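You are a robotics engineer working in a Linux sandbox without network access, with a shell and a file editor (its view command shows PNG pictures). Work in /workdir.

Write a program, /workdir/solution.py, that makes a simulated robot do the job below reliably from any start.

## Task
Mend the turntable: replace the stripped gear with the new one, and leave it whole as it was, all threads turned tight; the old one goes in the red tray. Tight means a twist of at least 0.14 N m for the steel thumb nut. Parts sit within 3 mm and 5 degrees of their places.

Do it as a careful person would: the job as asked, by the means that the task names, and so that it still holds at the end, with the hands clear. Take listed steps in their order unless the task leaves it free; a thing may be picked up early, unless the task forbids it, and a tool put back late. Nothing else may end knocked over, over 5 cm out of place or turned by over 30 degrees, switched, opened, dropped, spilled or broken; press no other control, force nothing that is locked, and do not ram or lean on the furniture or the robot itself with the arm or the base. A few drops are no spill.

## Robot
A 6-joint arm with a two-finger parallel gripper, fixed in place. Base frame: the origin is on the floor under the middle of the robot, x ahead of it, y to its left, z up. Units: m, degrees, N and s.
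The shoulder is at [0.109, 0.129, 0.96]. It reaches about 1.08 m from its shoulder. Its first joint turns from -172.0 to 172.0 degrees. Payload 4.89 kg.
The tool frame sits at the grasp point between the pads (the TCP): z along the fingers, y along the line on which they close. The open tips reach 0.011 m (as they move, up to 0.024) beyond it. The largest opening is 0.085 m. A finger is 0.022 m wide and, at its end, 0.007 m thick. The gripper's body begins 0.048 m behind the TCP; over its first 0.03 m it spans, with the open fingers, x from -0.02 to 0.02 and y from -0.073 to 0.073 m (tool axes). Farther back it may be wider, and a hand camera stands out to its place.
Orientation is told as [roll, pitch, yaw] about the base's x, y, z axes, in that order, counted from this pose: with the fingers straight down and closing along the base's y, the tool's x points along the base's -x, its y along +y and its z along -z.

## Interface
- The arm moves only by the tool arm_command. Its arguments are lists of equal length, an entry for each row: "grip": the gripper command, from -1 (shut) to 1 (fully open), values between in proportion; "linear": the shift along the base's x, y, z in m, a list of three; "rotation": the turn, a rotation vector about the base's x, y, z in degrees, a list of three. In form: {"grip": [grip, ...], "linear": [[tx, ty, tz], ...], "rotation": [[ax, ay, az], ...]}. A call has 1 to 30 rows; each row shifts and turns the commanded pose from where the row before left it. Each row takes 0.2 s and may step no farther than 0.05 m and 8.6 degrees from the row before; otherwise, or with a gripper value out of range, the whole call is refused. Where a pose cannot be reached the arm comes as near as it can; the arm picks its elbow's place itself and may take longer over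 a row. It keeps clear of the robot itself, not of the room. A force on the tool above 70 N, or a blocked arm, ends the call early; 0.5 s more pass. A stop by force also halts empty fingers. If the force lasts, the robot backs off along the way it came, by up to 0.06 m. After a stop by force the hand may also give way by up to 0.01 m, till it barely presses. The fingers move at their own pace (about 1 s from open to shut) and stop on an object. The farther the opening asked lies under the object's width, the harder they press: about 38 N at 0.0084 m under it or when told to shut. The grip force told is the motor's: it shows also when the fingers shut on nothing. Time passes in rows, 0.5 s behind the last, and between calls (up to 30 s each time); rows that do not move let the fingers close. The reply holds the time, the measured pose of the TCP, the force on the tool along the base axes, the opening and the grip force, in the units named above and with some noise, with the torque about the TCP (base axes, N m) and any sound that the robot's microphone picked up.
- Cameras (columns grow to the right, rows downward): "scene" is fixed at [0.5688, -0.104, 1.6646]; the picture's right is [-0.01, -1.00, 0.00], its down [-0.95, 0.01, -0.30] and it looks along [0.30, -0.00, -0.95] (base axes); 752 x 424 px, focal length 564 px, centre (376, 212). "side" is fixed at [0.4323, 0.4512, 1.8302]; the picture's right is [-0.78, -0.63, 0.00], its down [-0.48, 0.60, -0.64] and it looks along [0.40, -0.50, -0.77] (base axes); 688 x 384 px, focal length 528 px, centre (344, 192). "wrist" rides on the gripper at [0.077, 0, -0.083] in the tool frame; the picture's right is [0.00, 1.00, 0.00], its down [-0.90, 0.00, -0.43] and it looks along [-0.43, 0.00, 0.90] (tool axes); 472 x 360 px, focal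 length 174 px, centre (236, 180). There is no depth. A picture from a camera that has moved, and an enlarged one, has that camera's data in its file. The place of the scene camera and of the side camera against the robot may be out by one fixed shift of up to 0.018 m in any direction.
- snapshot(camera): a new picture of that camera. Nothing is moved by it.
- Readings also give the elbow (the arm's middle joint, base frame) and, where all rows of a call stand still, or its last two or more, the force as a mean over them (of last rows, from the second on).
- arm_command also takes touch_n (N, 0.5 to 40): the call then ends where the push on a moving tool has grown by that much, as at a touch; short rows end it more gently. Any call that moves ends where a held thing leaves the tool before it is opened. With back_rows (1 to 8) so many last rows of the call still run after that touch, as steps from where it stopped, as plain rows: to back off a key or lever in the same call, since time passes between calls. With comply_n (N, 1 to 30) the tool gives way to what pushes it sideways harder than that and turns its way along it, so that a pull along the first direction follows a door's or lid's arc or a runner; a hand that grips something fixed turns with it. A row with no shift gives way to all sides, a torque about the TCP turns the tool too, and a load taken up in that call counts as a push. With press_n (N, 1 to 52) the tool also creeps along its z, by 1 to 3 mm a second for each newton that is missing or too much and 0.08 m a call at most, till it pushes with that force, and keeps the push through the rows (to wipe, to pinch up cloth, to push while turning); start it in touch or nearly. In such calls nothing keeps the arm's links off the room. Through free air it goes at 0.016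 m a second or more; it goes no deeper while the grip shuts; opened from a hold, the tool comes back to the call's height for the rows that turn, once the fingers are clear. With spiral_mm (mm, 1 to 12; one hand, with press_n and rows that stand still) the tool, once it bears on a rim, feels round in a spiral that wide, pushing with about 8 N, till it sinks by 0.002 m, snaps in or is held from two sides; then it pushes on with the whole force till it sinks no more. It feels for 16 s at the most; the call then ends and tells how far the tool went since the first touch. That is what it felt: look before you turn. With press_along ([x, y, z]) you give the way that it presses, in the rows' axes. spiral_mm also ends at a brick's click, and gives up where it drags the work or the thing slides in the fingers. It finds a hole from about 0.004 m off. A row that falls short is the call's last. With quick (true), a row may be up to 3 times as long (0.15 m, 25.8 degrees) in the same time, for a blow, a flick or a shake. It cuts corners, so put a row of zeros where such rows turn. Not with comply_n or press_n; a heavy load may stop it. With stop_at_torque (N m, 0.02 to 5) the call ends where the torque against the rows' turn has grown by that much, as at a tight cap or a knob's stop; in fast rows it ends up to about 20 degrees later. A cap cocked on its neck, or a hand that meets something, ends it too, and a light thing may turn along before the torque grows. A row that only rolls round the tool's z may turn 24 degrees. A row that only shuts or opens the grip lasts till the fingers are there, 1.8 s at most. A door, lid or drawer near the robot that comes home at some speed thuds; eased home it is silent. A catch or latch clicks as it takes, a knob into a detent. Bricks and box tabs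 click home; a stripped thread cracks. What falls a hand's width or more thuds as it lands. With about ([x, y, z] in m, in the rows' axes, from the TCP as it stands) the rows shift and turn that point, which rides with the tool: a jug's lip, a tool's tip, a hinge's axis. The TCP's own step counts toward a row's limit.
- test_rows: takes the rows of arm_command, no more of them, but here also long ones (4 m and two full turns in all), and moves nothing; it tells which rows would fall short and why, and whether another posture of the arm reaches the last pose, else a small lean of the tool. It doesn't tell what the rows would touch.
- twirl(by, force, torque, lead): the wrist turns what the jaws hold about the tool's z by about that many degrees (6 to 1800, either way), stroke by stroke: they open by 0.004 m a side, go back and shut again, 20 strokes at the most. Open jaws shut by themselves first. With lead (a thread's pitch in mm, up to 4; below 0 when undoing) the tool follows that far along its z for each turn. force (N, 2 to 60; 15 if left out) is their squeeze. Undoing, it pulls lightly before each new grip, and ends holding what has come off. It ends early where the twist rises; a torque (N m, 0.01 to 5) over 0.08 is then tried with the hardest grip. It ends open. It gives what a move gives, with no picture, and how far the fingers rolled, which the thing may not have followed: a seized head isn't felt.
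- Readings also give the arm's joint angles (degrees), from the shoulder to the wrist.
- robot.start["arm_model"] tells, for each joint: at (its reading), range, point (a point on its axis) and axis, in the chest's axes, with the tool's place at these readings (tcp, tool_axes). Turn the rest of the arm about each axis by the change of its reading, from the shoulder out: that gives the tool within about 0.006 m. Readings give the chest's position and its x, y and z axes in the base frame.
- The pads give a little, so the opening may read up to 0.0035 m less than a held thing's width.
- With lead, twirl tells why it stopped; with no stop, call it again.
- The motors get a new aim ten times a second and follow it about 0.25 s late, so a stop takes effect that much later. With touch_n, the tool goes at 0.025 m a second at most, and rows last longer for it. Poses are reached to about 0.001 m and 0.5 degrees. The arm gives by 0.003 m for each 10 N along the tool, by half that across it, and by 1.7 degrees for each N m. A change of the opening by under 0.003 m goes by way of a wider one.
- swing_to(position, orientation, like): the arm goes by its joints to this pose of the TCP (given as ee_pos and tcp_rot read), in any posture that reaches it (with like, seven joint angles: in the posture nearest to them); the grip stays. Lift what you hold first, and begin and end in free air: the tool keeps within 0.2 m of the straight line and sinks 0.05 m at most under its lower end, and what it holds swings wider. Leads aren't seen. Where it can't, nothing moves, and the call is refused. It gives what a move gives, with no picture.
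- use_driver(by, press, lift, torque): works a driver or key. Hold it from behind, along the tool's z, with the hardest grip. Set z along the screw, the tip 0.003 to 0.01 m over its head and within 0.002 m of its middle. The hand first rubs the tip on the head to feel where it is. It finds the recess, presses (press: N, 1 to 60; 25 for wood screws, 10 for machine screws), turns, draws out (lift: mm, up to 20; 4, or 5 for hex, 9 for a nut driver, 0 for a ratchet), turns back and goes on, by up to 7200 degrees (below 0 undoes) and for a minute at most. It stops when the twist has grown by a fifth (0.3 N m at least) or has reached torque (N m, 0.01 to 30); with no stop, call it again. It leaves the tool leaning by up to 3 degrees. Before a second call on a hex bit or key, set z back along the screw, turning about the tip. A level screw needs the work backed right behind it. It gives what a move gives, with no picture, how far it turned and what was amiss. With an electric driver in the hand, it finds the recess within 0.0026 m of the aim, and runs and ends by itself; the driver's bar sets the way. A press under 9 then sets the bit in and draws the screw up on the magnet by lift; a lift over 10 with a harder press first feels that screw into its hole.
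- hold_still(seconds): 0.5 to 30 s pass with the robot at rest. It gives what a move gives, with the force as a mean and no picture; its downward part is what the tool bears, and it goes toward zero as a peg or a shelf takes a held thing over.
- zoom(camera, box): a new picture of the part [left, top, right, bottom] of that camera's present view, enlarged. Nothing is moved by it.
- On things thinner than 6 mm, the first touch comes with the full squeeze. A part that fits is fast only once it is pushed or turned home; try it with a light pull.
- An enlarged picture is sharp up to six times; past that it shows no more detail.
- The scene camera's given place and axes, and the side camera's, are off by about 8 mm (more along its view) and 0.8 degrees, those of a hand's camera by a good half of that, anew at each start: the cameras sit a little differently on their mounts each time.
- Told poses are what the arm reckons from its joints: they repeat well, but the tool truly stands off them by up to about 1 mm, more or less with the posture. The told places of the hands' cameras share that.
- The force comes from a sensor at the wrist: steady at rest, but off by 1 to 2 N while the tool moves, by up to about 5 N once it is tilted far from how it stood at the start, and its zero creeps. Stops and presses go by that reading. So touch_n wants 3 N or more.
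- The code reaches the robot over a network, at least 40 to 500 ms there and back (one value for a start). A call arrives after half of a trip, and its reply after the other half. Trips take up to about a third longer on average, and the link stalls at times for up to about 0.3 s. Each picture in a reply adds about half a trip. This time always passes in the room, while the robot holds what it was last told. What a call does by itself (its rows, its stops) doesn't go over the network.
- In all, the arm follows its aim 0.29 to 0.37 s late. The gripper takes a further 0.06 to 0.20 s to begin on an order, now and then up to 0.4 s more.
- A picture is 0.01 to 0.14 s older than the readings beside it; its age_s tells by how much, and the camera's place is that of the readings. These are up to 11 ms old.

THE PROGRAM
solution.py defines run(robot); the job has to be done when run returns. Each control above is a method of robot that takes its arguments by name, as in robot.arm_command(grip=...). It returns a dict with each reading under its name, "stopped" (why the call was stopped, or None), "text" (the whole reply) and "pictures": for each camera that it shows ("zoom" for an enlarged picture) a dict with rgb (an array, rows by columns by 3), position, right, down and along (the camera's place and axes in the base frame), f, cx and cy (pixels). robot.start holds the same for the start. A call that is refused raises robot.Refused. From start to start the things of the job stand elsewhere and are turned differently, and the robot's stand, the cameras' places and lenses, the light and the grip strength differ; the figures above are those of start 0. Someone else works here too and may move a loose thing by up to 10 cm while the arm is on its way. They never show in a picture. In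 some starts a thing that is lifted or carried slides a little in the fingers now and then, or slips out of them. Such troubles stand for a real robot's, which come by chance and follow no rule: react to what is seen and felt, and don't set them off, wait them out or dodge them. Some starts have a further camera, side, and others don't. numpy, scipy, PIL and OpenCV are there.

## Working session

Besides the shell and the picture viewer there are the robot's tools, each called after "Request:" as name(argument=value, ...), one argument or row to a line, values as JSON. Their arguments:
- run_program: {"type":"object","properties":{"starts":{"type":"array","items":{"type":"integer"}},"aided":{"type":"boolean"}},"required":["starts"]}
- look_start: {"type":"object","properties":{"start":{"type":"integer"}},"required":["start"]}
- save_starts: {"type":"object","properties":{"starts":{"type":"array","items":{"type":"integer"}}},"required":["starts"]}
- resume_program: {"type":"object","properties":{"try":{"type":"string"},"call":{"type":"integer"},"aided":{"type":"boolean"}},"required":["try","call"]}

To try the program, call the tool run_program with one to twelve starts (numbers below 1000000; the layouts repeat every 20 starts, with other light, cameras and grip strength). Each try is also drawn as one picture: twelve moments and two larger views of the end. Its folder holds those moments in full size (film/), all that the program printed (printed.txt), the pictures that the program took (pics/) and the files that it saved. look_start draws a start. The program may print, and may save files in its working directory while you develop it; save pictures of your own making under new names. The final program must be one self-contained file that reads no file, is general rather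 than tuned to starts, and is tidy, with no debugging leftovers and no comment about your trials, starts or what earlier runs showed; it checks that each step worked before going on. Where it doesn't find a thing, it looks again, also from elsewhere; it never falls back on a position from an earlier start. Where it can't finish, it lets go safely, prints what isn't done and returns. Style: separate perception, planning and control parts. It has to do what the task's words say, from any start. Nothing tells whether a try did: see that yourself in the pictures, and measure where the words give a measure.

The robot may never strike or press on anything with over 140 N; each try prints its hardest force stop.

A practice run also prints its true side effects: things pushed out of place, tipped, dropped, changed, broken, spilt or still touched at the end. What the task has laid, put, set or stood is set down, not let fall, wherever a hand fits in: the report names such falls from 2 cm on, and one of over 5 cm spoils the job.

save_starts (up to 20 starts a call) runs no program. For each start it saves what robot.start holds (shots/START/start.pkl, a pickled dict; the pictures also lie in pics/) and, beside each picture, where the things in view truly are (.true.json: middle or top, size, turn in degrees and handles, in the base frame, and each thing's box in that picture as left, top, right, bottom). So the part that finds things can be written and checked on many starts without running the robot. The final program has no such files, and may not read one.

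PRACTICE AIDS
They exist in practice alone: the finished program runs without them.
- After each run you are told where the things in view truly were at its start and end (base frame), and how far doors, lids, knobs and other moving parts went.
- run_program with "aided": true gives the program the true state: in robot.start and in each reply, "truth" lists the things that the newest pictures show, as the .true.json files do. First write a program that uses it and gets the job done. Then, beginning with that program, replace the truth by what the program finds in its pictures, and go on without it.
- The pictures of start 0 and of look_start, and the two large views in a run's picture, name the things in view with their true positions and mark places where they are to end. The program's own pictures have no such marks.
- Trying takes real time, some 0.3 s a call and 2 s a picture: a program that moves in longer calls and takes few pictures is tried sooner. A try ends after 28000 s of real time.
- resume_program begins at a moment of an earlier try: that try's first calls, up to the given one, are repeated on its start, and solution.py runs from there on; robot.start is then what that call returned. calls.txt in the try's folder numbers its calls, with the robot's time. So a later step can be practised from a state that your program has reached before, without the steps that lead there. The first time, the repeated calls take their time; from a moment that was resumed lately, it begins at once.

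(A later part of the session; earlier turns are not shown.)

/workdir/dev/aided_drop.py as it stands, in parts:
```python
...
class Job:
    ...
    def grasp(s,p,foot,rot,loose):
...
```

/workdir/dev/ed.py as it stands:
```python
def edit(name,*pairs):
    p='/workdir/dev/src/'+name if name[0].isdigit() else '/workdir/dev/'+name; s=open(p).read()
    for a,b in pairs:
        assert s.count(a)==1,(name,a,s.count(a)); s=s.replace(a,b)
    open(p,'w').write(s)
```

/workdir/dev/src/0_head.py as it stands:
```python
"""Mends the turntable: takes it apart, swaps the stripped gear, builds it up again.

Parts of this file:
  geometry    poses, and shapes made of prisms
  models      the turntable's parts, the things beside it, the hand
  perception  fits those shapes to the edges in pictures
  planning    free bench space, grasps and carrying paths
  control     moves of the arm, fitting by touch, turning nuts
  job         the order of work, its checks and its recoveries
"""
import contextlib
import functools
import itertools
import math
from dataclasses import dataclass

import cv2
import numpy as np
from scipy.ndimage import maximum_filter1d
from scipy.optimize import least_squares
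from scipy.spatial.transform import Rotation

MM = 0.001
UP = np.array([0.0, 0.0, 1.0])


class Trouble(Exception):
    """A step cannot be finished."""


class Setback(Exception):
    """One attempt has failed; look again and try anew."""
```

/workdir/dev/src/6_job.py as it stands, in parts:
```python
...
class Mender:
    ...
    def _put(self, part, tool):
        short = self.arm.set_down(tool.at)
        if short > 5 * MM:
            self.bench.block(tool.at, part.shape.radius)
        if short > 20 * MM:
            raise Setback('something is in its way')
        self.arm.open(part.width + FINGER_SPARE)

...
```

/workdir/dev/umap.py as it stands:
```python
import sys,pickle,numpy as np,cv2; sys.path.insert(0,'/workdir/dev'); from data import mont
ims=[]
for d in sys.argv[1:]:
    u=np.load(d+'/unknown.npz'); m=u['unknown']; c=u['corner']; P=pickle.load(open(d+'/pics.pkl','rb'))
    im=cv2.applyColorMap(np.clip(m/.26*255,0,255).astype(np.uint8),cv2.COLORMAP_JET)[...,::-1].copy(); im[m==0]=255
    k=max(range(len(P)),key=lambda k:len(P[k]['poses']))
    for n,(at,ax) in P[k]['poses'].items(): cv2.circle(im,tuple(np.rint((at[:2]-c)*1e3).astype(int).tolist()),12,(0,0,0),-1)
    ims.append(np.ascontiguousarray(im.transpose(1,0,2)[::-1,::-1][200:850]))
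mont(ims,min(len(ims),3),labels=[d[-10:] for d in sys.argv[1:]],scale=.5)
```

```bash
cd /workdir
grep -v "^      " runs/016_start66/log.txt | grep -v search | cut -c1-170 | head -14; echo; grep -h "mount\b\|bench z" runs/016_*/log.txt | grep -v "enter" | cut -c1-150 | grep -v "^--" | awk 'NR<=12 || NR>24' | head -36
```

```text
== surveying the bench 0 # None
  mount [1.9 3.3 3.3] [0.13, -0.12, 0.45] cap [ 790.1 -129.7  807.9] moved [-1.4  0.7 -2.5] err 0.20
  set_down 12.4
  SETBACK the bench is not felt where it is seen 75.7 # 32
  mount [2.3 4.2 2.2] [0.38, -0.28, 0.47] cap [ 790.2 -129.8  809.4] moved [ 0.4 -0.3  1.9] err 0.28
  set_down 11.1
  SETBACK the bench is not felt where it is seen 138.6 # 64
  mount [1.6 4.  0.8] [0.27, 0.03, 0.6] cap [ 790.1 -129.7  810.2] moved [-0.6  0.3  1.6] err 0.23
  set_down 10.0
  SETBACK the bench is not felt where it is seen 239.3 # 97
  mount [2.6 3.7 3.3] [0.2, -0.41, 0.47] cap [ 790.1 -129.8  808.5] moved [ 0.7  0.3 -0.8] err 0.27
  set_down 11.8
  SETBACK the bench is not felt where it is seen 329.9 # 129
  mount [2.4 4.2 5.7] [0.4, -0.31, 0.38] cap [ 790.1 -129.8  805.8] moved [-0.8 -0.  -2.1] err 0.27

  mount [-5.5  3.7  0.4] [-0.22, 0.19, -0.1] cap [840.2 -80.1 822.2] moved [ 4.5  5.3 -0.4] err 0.15
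  bench z 741.2 -> 740.2
  mount [-5.5  3.7  1.5] [-0.22, 0.19, -0.1] cap [840.2 -80.1 821.2] moved [-0. -0. -1.] err 0.15
  mount [-1.9 -2.2  3.9] [-0.16, -0.35, 0.29] cap [740.1 -80.  814.8] moved [ 3.2 -2.3 -2.2] err 0.23
  bench z 733.8 -> 739.6
  mount [-1.9 -2.2 -1.9] [-0.15, -0.36, 0.29] cap [740.1 -80.  820.6] moved [-0.  -0.   5.8] err 0.28
  mount [-2.3 -0.2 -3. ] [0.06, -0.66, 0.03] cap [ 739.8 -129.8  816.2] moved [ 5.7 -0.5  4.9] err 0.29
  bench z 735.2 -> 739.5
  mount [-2.3 -0.2 -7.3] [0.06, -0.68, 0.02] cap [ 739.8 -129.8  820.5] moved [ 0.  -0.   4.3] err 0.29
  mount [-0.6  0.1  1.5] [0.17, -0.02, 0.12] cap [840.2 -29.9 818.9] moved [ 0.8 -1.2 -0.5] err 0.25
  bench z 737.9 -> 739.7
  mount [-0.6  0.1 -0.4] [0.16, -0.02, 0.12] cap [840.2 -29.9 820.7] moved [0.  0.  1.9] err 0.24
  mount [-2.1 -1.7  3.3] [0.35, -0.45, 0.18] cap [ 790.6 -180.4  822.7] moved [ 3.5 -4.5 -2.2] err 0.25
  bench z 741.7 -> 740.3
  mount [-2.1 -1.7  4.6] [0.35, -0.45, 0.18] cap [ 790.6 -180.4  821.3] moved [-0.   0.  -1.3] err 0.25
  mount [ 2.6 -2.9  1. ] [-0.07, 0.33, -0.27] cap [690.3 -79.9 817.1] moved [-4.5 -1.8  0.5] err 0.27
  bench z 736.1 -> 739.9
  mount [ 2.6 -2.9 -2.9] [-0.07, 0.34, -0.27] cap [690.3 -79.9 820.9] moved [ 0.  -0.   3.9] err 0.27
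  mount [-5.6 -1.4  1.8] [0.1, 0.16, 0.26] cap [ 740.  -130.6  823.8] moved [ 4.8 -2.9 -2.1] err 0.20
  bench z 742.8 -> 739.5
  mount [-5.6 -1.4  5.1] [0.09, 0.16, 0.26] cap [ 740.  -130.6  820.5] moved [-0.   0.  -3.3] err 0.19
  mount [-5.2  4.9  3.5] [0.05, -0.3, 0.31] cap [740.3  20.2 828.2] moved [ 6.6  4.1 -3. ] err 0.24
  bench z 747.2 -> 740.2
  mount [ 0.9 -3.4  1.2] [-0.31, -0.16, -0.25] cap [ 739.9 -179.8  814.9] moved [-0.3 -0.7 -0.8] err 0.11
  bench z 733.9 -> 739.9
  mount [ 0.9 -3.4 -4.8] [-0.3, -0.16, -0.25] cap [ 739.9 -179.8  820.9] moved [-0. -0.  6.] err 0.12
  mount [ 6.4 -1.9  2.4] [0.33, 0.07, -0.15] cap [740.4 -30.2 816.3] moved [-7.  -3.2 -2.8] err 0.21
  bench z 735.3 -> 739.9
  mount [ 6.3 -1.8 -2.2] [0.34, 0.08, -0.15] cap [740.4 -30.2 820.9] moved [-0.  -0.   4.6] err 0.22
```

```bash
cd /workdir; sed -n '/== fitting the new/,$p' runs/016_start68/log.txt | cut -c1-230 | head -48
```

```text
== fitting the new gear 560.6 # 251
  pick new gear [ 908.5 -378.7  782.4] yaw -195 lean 5 -> [790.5 -94.3 794.4] yaw -105 lean 5
      # 252 565.0 10 d[163.3 -23.3   0. ] r[ -0.1  -5.1 -29.7] [0.9083, -0.3786, 0.8654] [-0.1, 5.0, 165.0] F [-0.1, 0.3, -0.9] w 0.0255  
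  look[51] new gear share 0.65 n 116 shift [-2.4  1.2 -0. ] spin 0.0 | true-est [-0.2 -0.1  0.7] yaw -0.0 tilt 0/0
      # 254 567.2 1 d[-2.4  1.1 -0.1] r[0. 0. 0.] [0.9054, -0.3779, 0.8651] [-0.2, 5.0, 165.0] F [0.0, 1.4, -0.2] w 0.0255  
      # 255 571.6 17 d[  0.    0.  -82.9] r[0. 0. 0.] [0.9055, -0.3781, 0.7825] [-0.1, 5.0, 165.0] F [-0.1, 0.6, -0.4] w 0.0255 {'touch_n': 6} 
  look[52] new gear share 0.55 n 116 shift [-0.2 -0.9  0. ] spin 0.0 | true-est [-0.   0.7  0.7] yaw -0.0 tilt 0/0
      # 257 573.9 1 d[-0.1 -0.7  0. ] r[0. 0. 0.] [0.9055, -0.3781, 0.7826] [-0.1, 5.0, 165.0] F [-0.1, 0.3, -0.4] w 0.0255  
      # 258 575.9 1 d[0. 0. 0.] r[0. 0. 0.] [0.9055, -0.3789, 0.7828] [-0.1, 5.0, 165.0] F [0.1, 0.8, -0.2] w 0.0119  ['mean force: [0.08, 0.6, -0.16]']
      # 259 578.4 7 d[ 0.   0.  34.6] r[0. 0. 0.] [0.9057, -0.3788, 0.8177] [-0.1, 5.1, 165.0] F [0.7, 0.6, -1.2] w 0.0113 {'touch_n': 7} 
      # 260 582.5 15 d[-115.4  284.    27.6] r[ 1.3  0.8 89.9] [0.7907, -0.0944, 0.8444] [0.3, 5.0, -105.3] F [2.3, -1.1, -2.3] w 0.0081  
  look[53] turntable share 0.77 n 194 shift [-0.1  0.2  0. ] spin 0.1 | true-est [-0.7  0.3 -0.3] yaw -0.1 tilt 0/0
      # 262 585.2 1 d[-0.2  0.2  0.1] r[0.  0.  0.2] [0.7912, -0.0946, 0.8446] [-0.1, 5.0, -105.1] F [2.7, -0.1, -0.7] w 0.0081  
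  grip[54] new gear SLID share 0.14 across 2.9 d [ 0.8 -0.5  4.6] 2.3 | true-est [  6.4  14.2 -34.1] yaw 0.0 tilt 25/0
  SETBACK it has slid in the fingers 585.2 # 263
      # 264 588.6 3 d[ 0.  0. 12.] r[0. 0. 0.] [0.7898, -0.0945, 0.8565] [0.1, 5.0, -104.9] F [-0.5, 0.8, -1.0] w 0.0081 {'touch_n': 7} 
      # 265 591.7 10 d[ 59.9 172.7 -39.9] r[0.  0.1 0. ] [0.8496, 0.0785, 0.8169] [0.2, 5.0, -104.9] F [-0.2, 0.1, -0.2] w 0.0081  
  grip[55] new gear SLID share 0.21 across 3.2 d [-4.6 -0.4 -0.7] 4.2 | true-est [ -4.  -16.9 -25.4] yaw -0.0 tilt 53/0
      # 267 593.8 1 d[0.1 0.  0. ] r[0. 0. 0.] [0.8496, 0.0784, 0.8169] [0.1, 5.1, -104.9] F [-0.1, 0.0, -0.5] w 0.0081  
      # 268 595.2 6 d[  0.   0. -26.] r[0. 0. 0.] [0.8506, 0.0786, 0.8164] [0.1, 5.1, -104.9] F [0.2, 0.5, -0.9] w 0.0081 {'touch_n': 5} ["stopped in row 3: the force on the tool changed by as much as was asked; the commanded pose
  set_down 33.6
  SETBACK something is in its way 595.2 # 268
      # 269 598.3 3 d[ 0.   0.  10.4] r[0. 0. 0.] [0.8504, 0.0787, 0.8269] [0.1, 5.1, -104.9] F [-0.4, 0.6, -2.5] w 0.0081 {'touch_n': 7} 
      # 270 601.8 12 d[-170.3  179.8  -10. ] r[0. 0. 0.] [0.6801, 0.2582, 0.8169] [-0.2, 5.0, -104.9] F [0.3, 0.6, -0.9] w 0.0081  
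  grip[56] new gear SLID share 0.16 across 1.1 d [ 0.8 -0.5  1.2] 1.6 | true-est [ -5.4 -19.6 -21.4] yaw -0.0 tilt 63/0
      # 272 603.7 1 d[0. 0. 0.] r[ 0.   0.  -0.1] [0.6804, 0.258, 0.8168] [-0.3, 5.1, -104.9] F [-0.3, 0.8, -0.8] w 0.0081  
      # 273 605.4 6 d[  0.   0. -26.] r[0. 0. 0.] [0.6798, 0.2581, 0.8098] [-0.3, 5.1, -104.9] F [-0.2, 0.1, -0.7] w 0.0081 {'touch_n': 5} ["stopped in row 4: the force on the tool changed by as much as was asked; the commanded po
  set_down 27.0
  SETBACK something is in its way 605.4 # 273
      # 274 608.4 4 d[ 0.  0. 17.] r[0. 0. 0.] [0.6801, 0.2582, 0.8276] [-0.2, 5.1, -104.9] F [-0.9, 0.4, -0.9] w 0.0081 {'touch_n': 7} 
      # 275 615.5 30 d[ 177.9 -569.2  -10.2] r[-0.1 -0.1  0. ] [0.857, -0.3116, 0.8203] [-0.1, 5.1, -104.8] F [-2.3, 1.3, 5.6] w 0.0084  
      # 276 617.4 2 d[ 12.7 -40.6   0. ] r[0. 0. 0.] [0.8701, -0.3516, 0.8176] [0.0, 5.1, -104.9] F [-0.8, 1.8, 2.3] w 0.0081  
  grip[57] new gear SLID share 0.16 across 1.4 d [ 2.3 -0.4 -1.2] 4.4 | true-est [  5.5  24.2 -25.1] yaw 0.0 tilt 50/0
      # 278 619.6 1 d[0.2 0.1 0. ] r[0. 0. 0.] [0.8708, -0.352, 0.8178] [0.0, 4.9, -104.9] F [-1.5, 0.9, 0.5] w 0.0081  
      # 279 621.1 6 d[  0.    0.  -26.9] r[0. 0. 0.] [0.8708, -0.3517, 0.8172] [0.1, 4.8, -104.9] F [0.3, 1.0, -1.7] w 0.0081 {'touch_n': 5} ["stopped in row 3: the force on the tool changed by as much as was asked; the commanded 
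  set_down 34.4
  SETBACK something is in its way 621.1 # 279
      # 280 624.0 6 d[  0.    0.  -26.4] r[0. 0. 0.] [0.8707, -0.3517, 0.8129] [0.0, 4.8, -104.9] F [-1.0, 0.4, -0.4] w 0.0081 {'touch_n': 5} ["stopped in row 4: the force on the tool changed by as much as was asked; the commanded
  set_down 30.1
      # 281 625.8 1 d[0. 0. 0.] r[0. 0. 0.] [0.8708, -0.3518, 0.8133] [0.1, 4.8, -104.9] F [-0.6, 0.7, 0.1] w 0.0255  ['mean force: [-0.55, 0.76, -0.04]']
      # 282 631.6 23 d[-386.9  170.4  197.7] r[ -6.3  -3.2 104.7] [0.4836, -0.1811, 1.0108] [-0.1, -0.2, -0.1] F [0.2, 0.3, -0.7] w 0.0255  
== end 631.6 162.638903099
```

```bash
cd /workdir; sed -n '/== fitting the bearing/,$p' runs/016_start72/log.txt | cut -c1-200 | head -40; cat /tmp/a.txt /tmp/b.txt | tail -5; cat /tmp/t7_?.txt | wc -l
```

```text
== fitting the bearing plate 693.0 # 315
  pick bearing plate [ 620.  -131.   761.5] yaw -90 lean 0 -> [ 739.5 -130.4  803.5] yaw -90 lean 0
      # 316 698.1 8 d[-119.5   25.7    0. ] r[ 0.   0.  -0.1] [0.6206, -0.1309, 0.8648] [-0.1, 0.0, -90.0] F [0.3, 0.1, -0.1] w 0.0707  
  look[69] bearing plate share 0.92 n 358 shift [ 0.   0.1 -0. ] spin -0.0 | true-est [-0.  -0.1  0.1] yaw 0.0 tilt 0/0
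      # 318 700.5 1 d[-0.2  0.   0. ] r[0. 0. 0.] [0.6205, -0.1309, 0.8648] [-0.1, 0.0, -90.0] F [0.1, -0.2, -0.1] w 0.0707  
      # 319 705.8 21 d[   0.     0.  -103.3] r[0. 0. 0.] [0.6202, -0.1309, 0.7618] [-0.1, 0.0, -90.0] F [0.5, -0.1, -0.1] w 0.0707 {'touch_n': 6} 
  look[70] bearing plate share 0.90 n 307 shift [0.1 0.  0. ] spin 0.0 | true-est [-0.2 -0.1  0.1] yaw -0.0 tilt 0/0
      # 321 707.9 1 d[ 0.1  0.1 -0.1] r[0. 0. 0.] [0.6202, -0.1309, 0.7619] [-0.1, 0.0, -90.0] F [0.1, -0.2, -0.1] w 0.0707  
      # 322 710.4 1 d[0. 0. 0.] r[0. 0. 0.] [0.6202, -0.1309, 0.762] [-0.2, 0.0, -90.0] F [-0.3, 0.2, -0.2] w 0.056  ['mean force: [-0.04, -0.04, 0.28]']
      # 323 713.0 7 d[ 0.   0.  34.5] r[0. 0. 0.] [0.62, -0.1303, 0.7957] [-0.1, 0.0, -90.0] F [0.1, 0.1, -2.2] w 0.056 {'touch_n': 7} 
      # 324 714.7 3 d[44.4  0.3  8.1] r[ 0.  -0.1  0. ] [0.6649, -0.1301, 0.8048] [0.1, 0.0, -90.0] F [0.2, -0.1, 0.0] w 0.0488  
  look[71] turntable share 0.50 n 423 shift [ 1.6 -0.3  0. ] spin 0.1 | true-est [-1.1  0.2  0.1] yaw -0.1 tilt 0/0
      # 326 717.2 3 d[ 0.   0.  10.7] r[0. 0. 0.] [0.6642, -0.13, 0.8037] [0.1, 0.0, -90.0] F [0.1, -0.3, -0.2] w 0.0 {'touch_n': 7} ['stopped in row 1: the held thing left the tool; the commanded pos
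  SETBACK it slipped out of the fingers 717.2 # 326
      # 327 721.5 14 d[-0.4  0.3 71.2] r[-0.1  0.  90.1] [0.6643, -0.1297, 0.8751] [0.1, -0.1, 0.3] F [0.1, 0.1, -0.7] w 0.008  
      # 329 728.2 24 d[0. 0. 0.] r[   0.1    0.  -180.1] [0.6638, -0.1296, 0.8751] [-0.1, -0.2, 180.0] F [0.2, 0.1, -0.4] w 0.008  
      # 331 732.8 13 d[0. 0. 0.] r[ 0.  0. 90.] [0.6638, -0.1298, 0.875] [0.0, -0.1, -89.8] F [0.2, -0.3, -0.3] w 0.008  
  search[74] bearing plate 5s 
      [ 659.2 -131.1  740.5] tilt 0 yaw -270 share 0.82 n 389 | true-est [-0.2  0.1 -0.5] yaw -0.1 tilt 0/0 
      [ 659.3 -152.1  740.7] tilt 0 yaw -90 share 0.53 n 378 | true-est [-0.2 21.1 -0.7] yaw 179.8 tilt 0/0
  enter bearing plate [ 659.2 -131.1  740.5] tilt 0 yaw -270 
      # 333 744.9 1 d[0. 0. 0.] r[0. 0. 0.] [0.6638, -0.1298, 0.875] [0.0, -0.1, -89.9] F [-0.1, -0.2, -0.2] w 0.022  ['mean force: [-0.04, -0.37, -0.39]']
      # 334 751.0 23 d[-275.2 -352.   192.3] r[ 0.  0. 90.] [0.3886, -0.4817, 1.0677] [0.1, 0.1, -0.1] F [0.4, -0.3, 0.1] w 0.022  
== end 751.0 166.308195809
80
```

```bash
cd /workdir; cat /tmp/t7_?.txt | sort -k3,3 -s | sed 's/start//; s/true //; s/wide //; s/share //' | cut -c1-130
```

```text
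41 87 black tilt 1 z 24 off 30 | hit [0] [0.5, 0.23, 0.23] 20s | close 0.52 err [-0.26 -0.48  0.05] tilt 1
44 84 black tilt 5 z 14 off 22 | hit [0] [0.49, 0.22, 0.22] 22s | close 0.58 err [ 0.    0.43 -0.22] tilt 5
43 84 black tilt 2 z 13 off 21 | hit [0] [0.53, 0.31, 0.24] 12s | close 0.55 err [-0.56  0.11 -0.84] tilt 2
45 81 black tilt 0 z 14 off 26 | hit [0] [0.56, 0.2] 18s | close 0.61 err [ 0.52  0.31 -0.32] tilt 1
49 90 black tilt 17 z 25 off 26 | hit [0] [0.54, 0.2] 12s | close 0.56 err [ 0.95 -0.34 -0.68] tilt 18
51 84 black tilt 33 z 22 off 16 | hit [0] [0.6, 0.23] 10s | close 0.70 err [-0.61  0.07  0.37] tilt 34
55 90 black tilt 0 z 26 off 27 | hit [0] [0.39, 0.24] 11s | close 0.48 err [-0.14  1.14 -0.88] tilt 1
41 75 brass tilt 180 z 10 off 43 | hit [0] [0.46, 0.41, 0.26] 14s | close 0.53 err [-0.06  0.3  -0.35] tilt 179
44 72 brass tilt 90 z 16 off 4 | hit [0] [0.38, 0.22] 24s | close 0.52 err [0.04 0.16 0.44] tilt 90
46 72 brass tilt 18 z 26 off 18 | hit [0] [0.42, 0.32, 0.25] 11s | close 0.54 err [ 0.42 -0.83 -0.73] tilt 16
43 75 brass tilt 0 z 9 off 12 | hit [0] [0.41, 0.31] 10s | close 0.53 err [-0.51  0.19 -1.26] tilt 1
45 69 brass tilt 180 z 10 off 45 | hit [0] [0.56, 0.31] 24s | close 0.52 err [ 0.64  0.47 -0.81] tilt 180
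49 78 brass tilt 180 z 10 off 55 | hit [0] [0.54, 0.37, 0.32] 10s | close 0.58 err [ 0.04 -0.88 -1.33] tilt 179
51 72 brass tilt 0 z 17 off 16 | hit [0] [0.39] 9s | close 0.54 err [ 0.2   0.52 -0.45] tilt 2
55 81 brass tilt 0 z 10 off 22 | hit [0] [0.49, 0.24, 0.2] 9s | close 0.53 err [-0.16  0.27 -1.23] tilt 3
41 17 deck tilt 0 z 7 off 104 | hit [0] [0.7] 80s | close 0.66 err [ 0.07 -0.04 -1.74] tilt 1
44 17 deck tilt 0 z 6 off 4 | hit [0] [0.55, 0.43, 0.41] 88s | close 0.61 err [ 0.48  0.35 -0.96] tilt 1
46 17 deck tilt 0 z 71 off 15 | hit [0] [0.61, 0.51, 0.46] 159s | close 0.69 err [ 0.96 -0.19 -1.76] tilt 0
50 17 deck tilt 11 z 15 off 2 | hit [0] [0.59, 0.45, 0.45] 92s | close 0.67 err [-0.02 -0.12 -1.56] tilt 10
52 17 deck tilt 0 z 7 off 8 | hit [0] [0.63] 62s | close 0.70 err [ 0.92 -0.   -1.44] tilt 0
43 17 deck tilt 180 z 6 off 81 | hit [0] [0.81, 0.51, 0.49] 78s | close 0.80 err [-0.7  -0.21  0.18] tilt 180
45 17 deck tilt 0 z 7 off 3 | hit [0] [0.68] 62s | close 0.74 err [ 0.9   0.26 -1.59] tilt 1
49 17 deck tilt 0 z 7 off 32 | hit [0] [0.67, 0.52, 0.51] 143s | close 0.71 err [ 0.33 -0.84 -2.24] tilt 0
51 17 deck tilt 0 z 6 off 12 | hit [0] [0.63, 0.49] 81s | close 0.71 err [-0.82  0.44 -1.41] tilt 0
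55 17 deck tilt 0 z 71 off 25 | hit [0] [0.56, 0.48, 0.45] 82s | close 0.72 err [-0.74  0.85 -1.59] tilt 0
41 26 disc tilt 0 z 4 off 71 | hit [0] [0.68, 0.34, 0.37] 8s | close 0.71 err [-0.21  0.17 -0.64] tilt 0
44 26 disc tilt 21 z 12 off 24 | hit [0] [0.62, 0.36, 0.29] 7s | close 0.74 err [0.67 0.13 0.  ] tilt 21
46 26 disc tilt 0 z 4 off 86 | hit [0] [0.7, 0.36, 0.29] 11s | close 0.71 err [ 1.1  -0.09 -0.01] tilt 2
50 29 disc tilt 18 z 11 off 7 | hit [0] [0.66, 0.43, 0.38] 8s | close 0.74 err [0.1  0.36 0.2 ] tilt 17
52 26 disc tilt 14 z 10 off 14 | hit [0] [0.66, 0.28, 0.29] 8s | close 0.73 err [ 0.09 -0.04 -0.51] tilt 14
43 29 disc tilt 0 z 3 off 19 | hit [0] [0.71, 0.36, 0.23] 7s | close 0.70 err [-0.06 -0.52 -1.22] tilt 0
45 26 disc tilt 0 z 4 off 6 | hit [0] [0.71, 0.27] 7s | close 0.69 err [ 0.3   0.47 -0.54] tilt 1
49 26 disc tilt 16 z 11 off 3 | hit [0] [0.66, 0.49, 0.42] 18s | close 0.75 err [ 0.62 -0.32 -1.57] tilt 16
51 26 disc tilt 0 z 3 off 20 | hit [0] [0.71, 0.24, 0.24] 8s | close 0.71 err [-1.07  0.21 -0.45] tilt 0
55 26 disc tilt 19 z 74 off 25 | hit [0] [0.57, 0.34, 0.28] 8s | close 0.72 err [-0.38  0.54  0.07] tilt 19
41 35 motor tilt 96 z 14 off 67 | hit [0] [0.49, 0.28] 34s | close 0.59 err [ 0.33  0.06 -0.9 ] tilt 97
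44 38 motor tilt 0 z 24 off 12 | hit [0] [0.65, 0.27] 36s | close 0.81 err [0.31 0.19 0.45] tilt 0
46 35 motor tilt 0 z 25 off 12 | hit [0] [0.65, 0.27, 0.26] 28s | close 0.84 err [ 0.6  -0.89  0.68] tilt 0
50 38 motor tilt 99 z 15 off 10 | hit [0] [0.46, 0.32, 0.3] 31s | close 0.57 err [ 0.37 -0.16  0.16] tilt 101
52 38 motor tilt 0 z 25 off 24 | hit [0] [0.73, 0.31, 0.26] 22s | close 0.86 err [0.8  0.21 0.62] tilt 0
43 38 motor tilt 96 z 13 off 23 | hit [0] [0.51, 0.53] 24s | close 0.55 err [-0.13 -0.46 -1.3 ] tilt 97
45 35 motor tilt 0 z 25 off 21 | hit [0] [0.74, 0.28] 34s | close 0.86 err [ 0.26  0.23 -0.01] tilt 0
49 35 motor tilt 100 z 16 off 11 | hit [0] [0.54, 0.39, 0.38] 36s | close 0.61 err [ 0.39 -0.32 -0.84] tilt 102
51 35 motor tilt 96 z 13 off 20 | hit [0] [0.49, 0.35] 24s | close 0.58 err [-1.29 -0.   -0.05] tilt 97
55 38 motor tilt 116 z 21 off 2 | hit [0] [0.53, 0.32, 0.26] 27s | close 0.60 err [-0.88  1.02 -0.51] tilt 116
41 46 nutA tilt 0 z 5 off 20 | hit [0] [0.68, 0.38] 3s | close 0.78 err [-0.05 -0.36 -0.31] tilt 4
44 46 nutA tilt 0 z 54 off 25 | hit [0] [0.58, 0.61, 0.41] 4s | close 0.73 err [ 0.23 -0.06  0.84] tilt 3
46 43 nutA tilt 0 z 5 off 26 | hit [0] [0.65, 0.57] 3s | close 0.75 err [ 0.76 -0.51  0.77] tilt 1
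50 49 nutA tilt 0 z 55 off 223 | hit [] [0.54, 0.31] 3s | close 0.63 err [ 0.   -0.27  0.31] tilt 1
52 46 nutA tilt 0 z 55 off 27 | hit [0] [0.62, 0.42, 0.52] 4s | close 0.71 err [ 0.23 -0.66  1.15] tilt 3
43 49 nutA tilt 0 z 4 off 15 | hit [0] [0.74, 0.54, 0.34] 4s | close 0.77 err [-0.97 -0.68 -0.94] tilt 3
45 43 nutA tilt 32 z 59 off 24 | hit [0] [0.64] 4s | close 0.70 err [0.16 0.68 0.02] tilt 30
49 46 nutA tilt 90 z 11 off 123 | hit [0] [0.44, 0.34, 0.38] 4s | close 0.53 err [ 0.95  0.07 -1.36] tilt 89
51 46 nutA tilt 0 z 14 off 24 | hit [0] [0.67, 0.34] 4s | close 0.77 err [0.1  0.24 0.38] tilt 3
55 49 nutA tilt 0 z 61 off 33 | hit [0] [0.51, 0.58, 0.44] 3s | close 0.64 err [-1.13  1.06  0.8 ] tilt 0
41 54 nutB tilt 90 z 11 off 41 | hit [0] [0.47, 0.27, 0.26] 3s | close 0.56 err [-0.1   0.1  -0.41] tilt 91
44 54 nutB tilt 0 z 60 off 16 | hit [0] [0.4, 0.37] 4s | close 0.60 err [ 0.08 -0.23  1.05] tilt 1
46 51 nutB tilt 0 z 61 off 25 | hit [1] [0.73, 0.42, 0.28] 4s | close 0.62 err [ 0.64 -0.28  1.15] tilt 0
50 57 nutB tilt 0 z 55 off 408 | hit [] [0.35, 0.32, 0.29] 3s | close 0.65 err [0.22 0.5  0.76] tilt 1
52 57 nutB tilt 8 z 61 off 273 | hit [] [0.34, 0.31] 3s | close 0.61 err [ 0.38  0.34 -0.03] tilt 5
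43 57 nutB tilt 0 z 4 off 25 | hit [0] [0.76, 0.31, 0.26] 3s | close 0.76 err [ 0.1  -0.91 -0.59] tilt 2
45 51 nutB tilt 0 z 5 off 11 | hit [0] [0.77, 0.27, 0.26] 4s | close 0.77 err [0.74 0.31 0.06] tilt 2
49 57 nutB tilt 0 z 5 off 14 | hit [0] [0.76, 0.44, 0.31] 4s | close 0.77 err [ 0.58 -0.92 -0.44] tilt 2
51 54 nutB tilt 0 z 4 off 16 | hit [0] [0.78, 0.26, 0.26] 4s | close 0.76 err [-0.47  0.08  0.09] tilt 2
55 57 nutB tilt 90 z 11 off 52 | hit [0] [0.37, 0.27, 0.27] 3s | close 0.52 err [-0.66  0.91 -0.71] tilt 90
41 96 old tilt 27 z 49 off 36 | hit [0] [0.51, 0.28] 16s | close 0.63 err [-0.25 -0.38 -0.44] tilt 28
44 93 old tilt 20 z 56 off 6 | hit [0] [0.51, 0.25, 0.22] 33s | close 0.62 err [ 0.08  0.05 -0.14] tilt 20
43 93 old tilt 27 z 49 off 11 | hit [0] [0.54] 23s | close 0.62 err [ 0.15 -0.05 -2.02] tilt 27
45 90 old tilt 4 z 46 off 5 | hit [0] [0.42, 0.52, 0.35] 31s | close 0.52 err [ 0.93  0.19 -0.85] tilt 4
49 102 old tilt 16 z 37 off 17 | hit [0] [0.49, 0.3, 0.3] 13s | close 0.57 err [ 0.2  -0.45 -2.12] tilt 16
51 96 old tilt 0 z 38 off 7 | hit [0] [0.42, 0.25, 0.21] 11s | close 0.54 err [-0.18  0.37 -1.03] tilt 0
55 99 old tilt 17 z 56 off 7 | hit [0] [0.48, 0.31] 13s | close 0.60 err [ 0.2   0.03 -1.01] tilt 17
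41 66 plate tilt 8 z 19 off 11 | hit [0] [0.79, 0.53, 0.32] 1923s | close 0.81 err [ 0.01 -0.26 -0.8 ] tilt 8
44 63 plate tilt 4 z 19 off 11 | hit [0] [0.66, 0.36, 0.35] 523s | close 0.79 err [-0.05 -0.17  0.39] tilt 5
46 60 plate tilt 14 z 12 off 3 | hit [0] [0.73, 0.5, 0.39] 243s | close 0.79 err [ 1.03 -1.01  0.31] tilt 14
43 66 plate tilt 7 z 55 off 23 | hit [0] [0.76, 0.54, 0.47] 1967s | close 0.85 err [-0.48 -0.7  -0.75] tilt 7
45 60 plate tilt 0 z 46 off 24 | hit [0] [0.75, 0.51, 0.51] 497s | close 0.89 err [ 0.21 -0.15 -0.12] tilt 0
49 66 plate tilt 21 z 14 off 12 | hit [0] [0.7, 0.39, 0.35] 269s | close 0.79 err [ 0.73 -1.1  -1.19] tilt 21
51 63 plate tilt 0 z 3 off 29 | hit [0] [0.88, 0.58, 0.39] 186s | close 0.90 err [-0.99  0.23 -0.13] tilt 0
55 69 plate tilt 15 z 19 off 15 | hit [0] [0.73, 0.49, 0.36] 210s | close 0.84 err [-0.08  0.57 -0.33] tilt 14
```

```bash
cd /workdir; ls; ls dev dev/src; wc -l dev/src/* dev/debug.py; cat dev/build.sh
```

```text
dev
pics
runs
shots
solution.py
start0
dev:
aided1.py
aided_drop.py
build.sh
cal_diag.py
cal_test.py
cal_test2.py
data.py
debug.py
ed.py
ex_common.py
lib.py
lib0.py
mounts.pkl
shifts.pkl
src
t_mounts.py
t_shifts.py
umap.py

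dev/src:
0_head.py
1_geometry.py
2_models.py
3_perception.py
4_planning.py
5_control.py
6_job.py
   34 dev/src/0_head.py
  189 dev/src/1_geometry.py
  144 dev/src/2_models.py
  340 dev/src/3_perception.py
  376 dev/src/4_planning.py
  238 dev/src/5_control.py
  401 dev/src/6_job.py
   79 dev/debug.py
 1801 total
#!/bin/bash
# dev/build.sh [debug]
cd /workdir; : > solution.py
for f in dev/src/*.py; do python - "$f" <<'PY' >> solution.py
import sys; s=open(sys.argv[1]).read().strip('\n'); print(('' if sys.argv[1].endswith('0_head.py') else '\n\n')+s)
PY
done
[ "$1" = debug ] && cat dev/debug.py >> solution.py
python -m pyflakes solution.py 2>/dev/null | head; python -c "import ast;ast.parse(open('solution.py').read())"; wc -l solution.py
```

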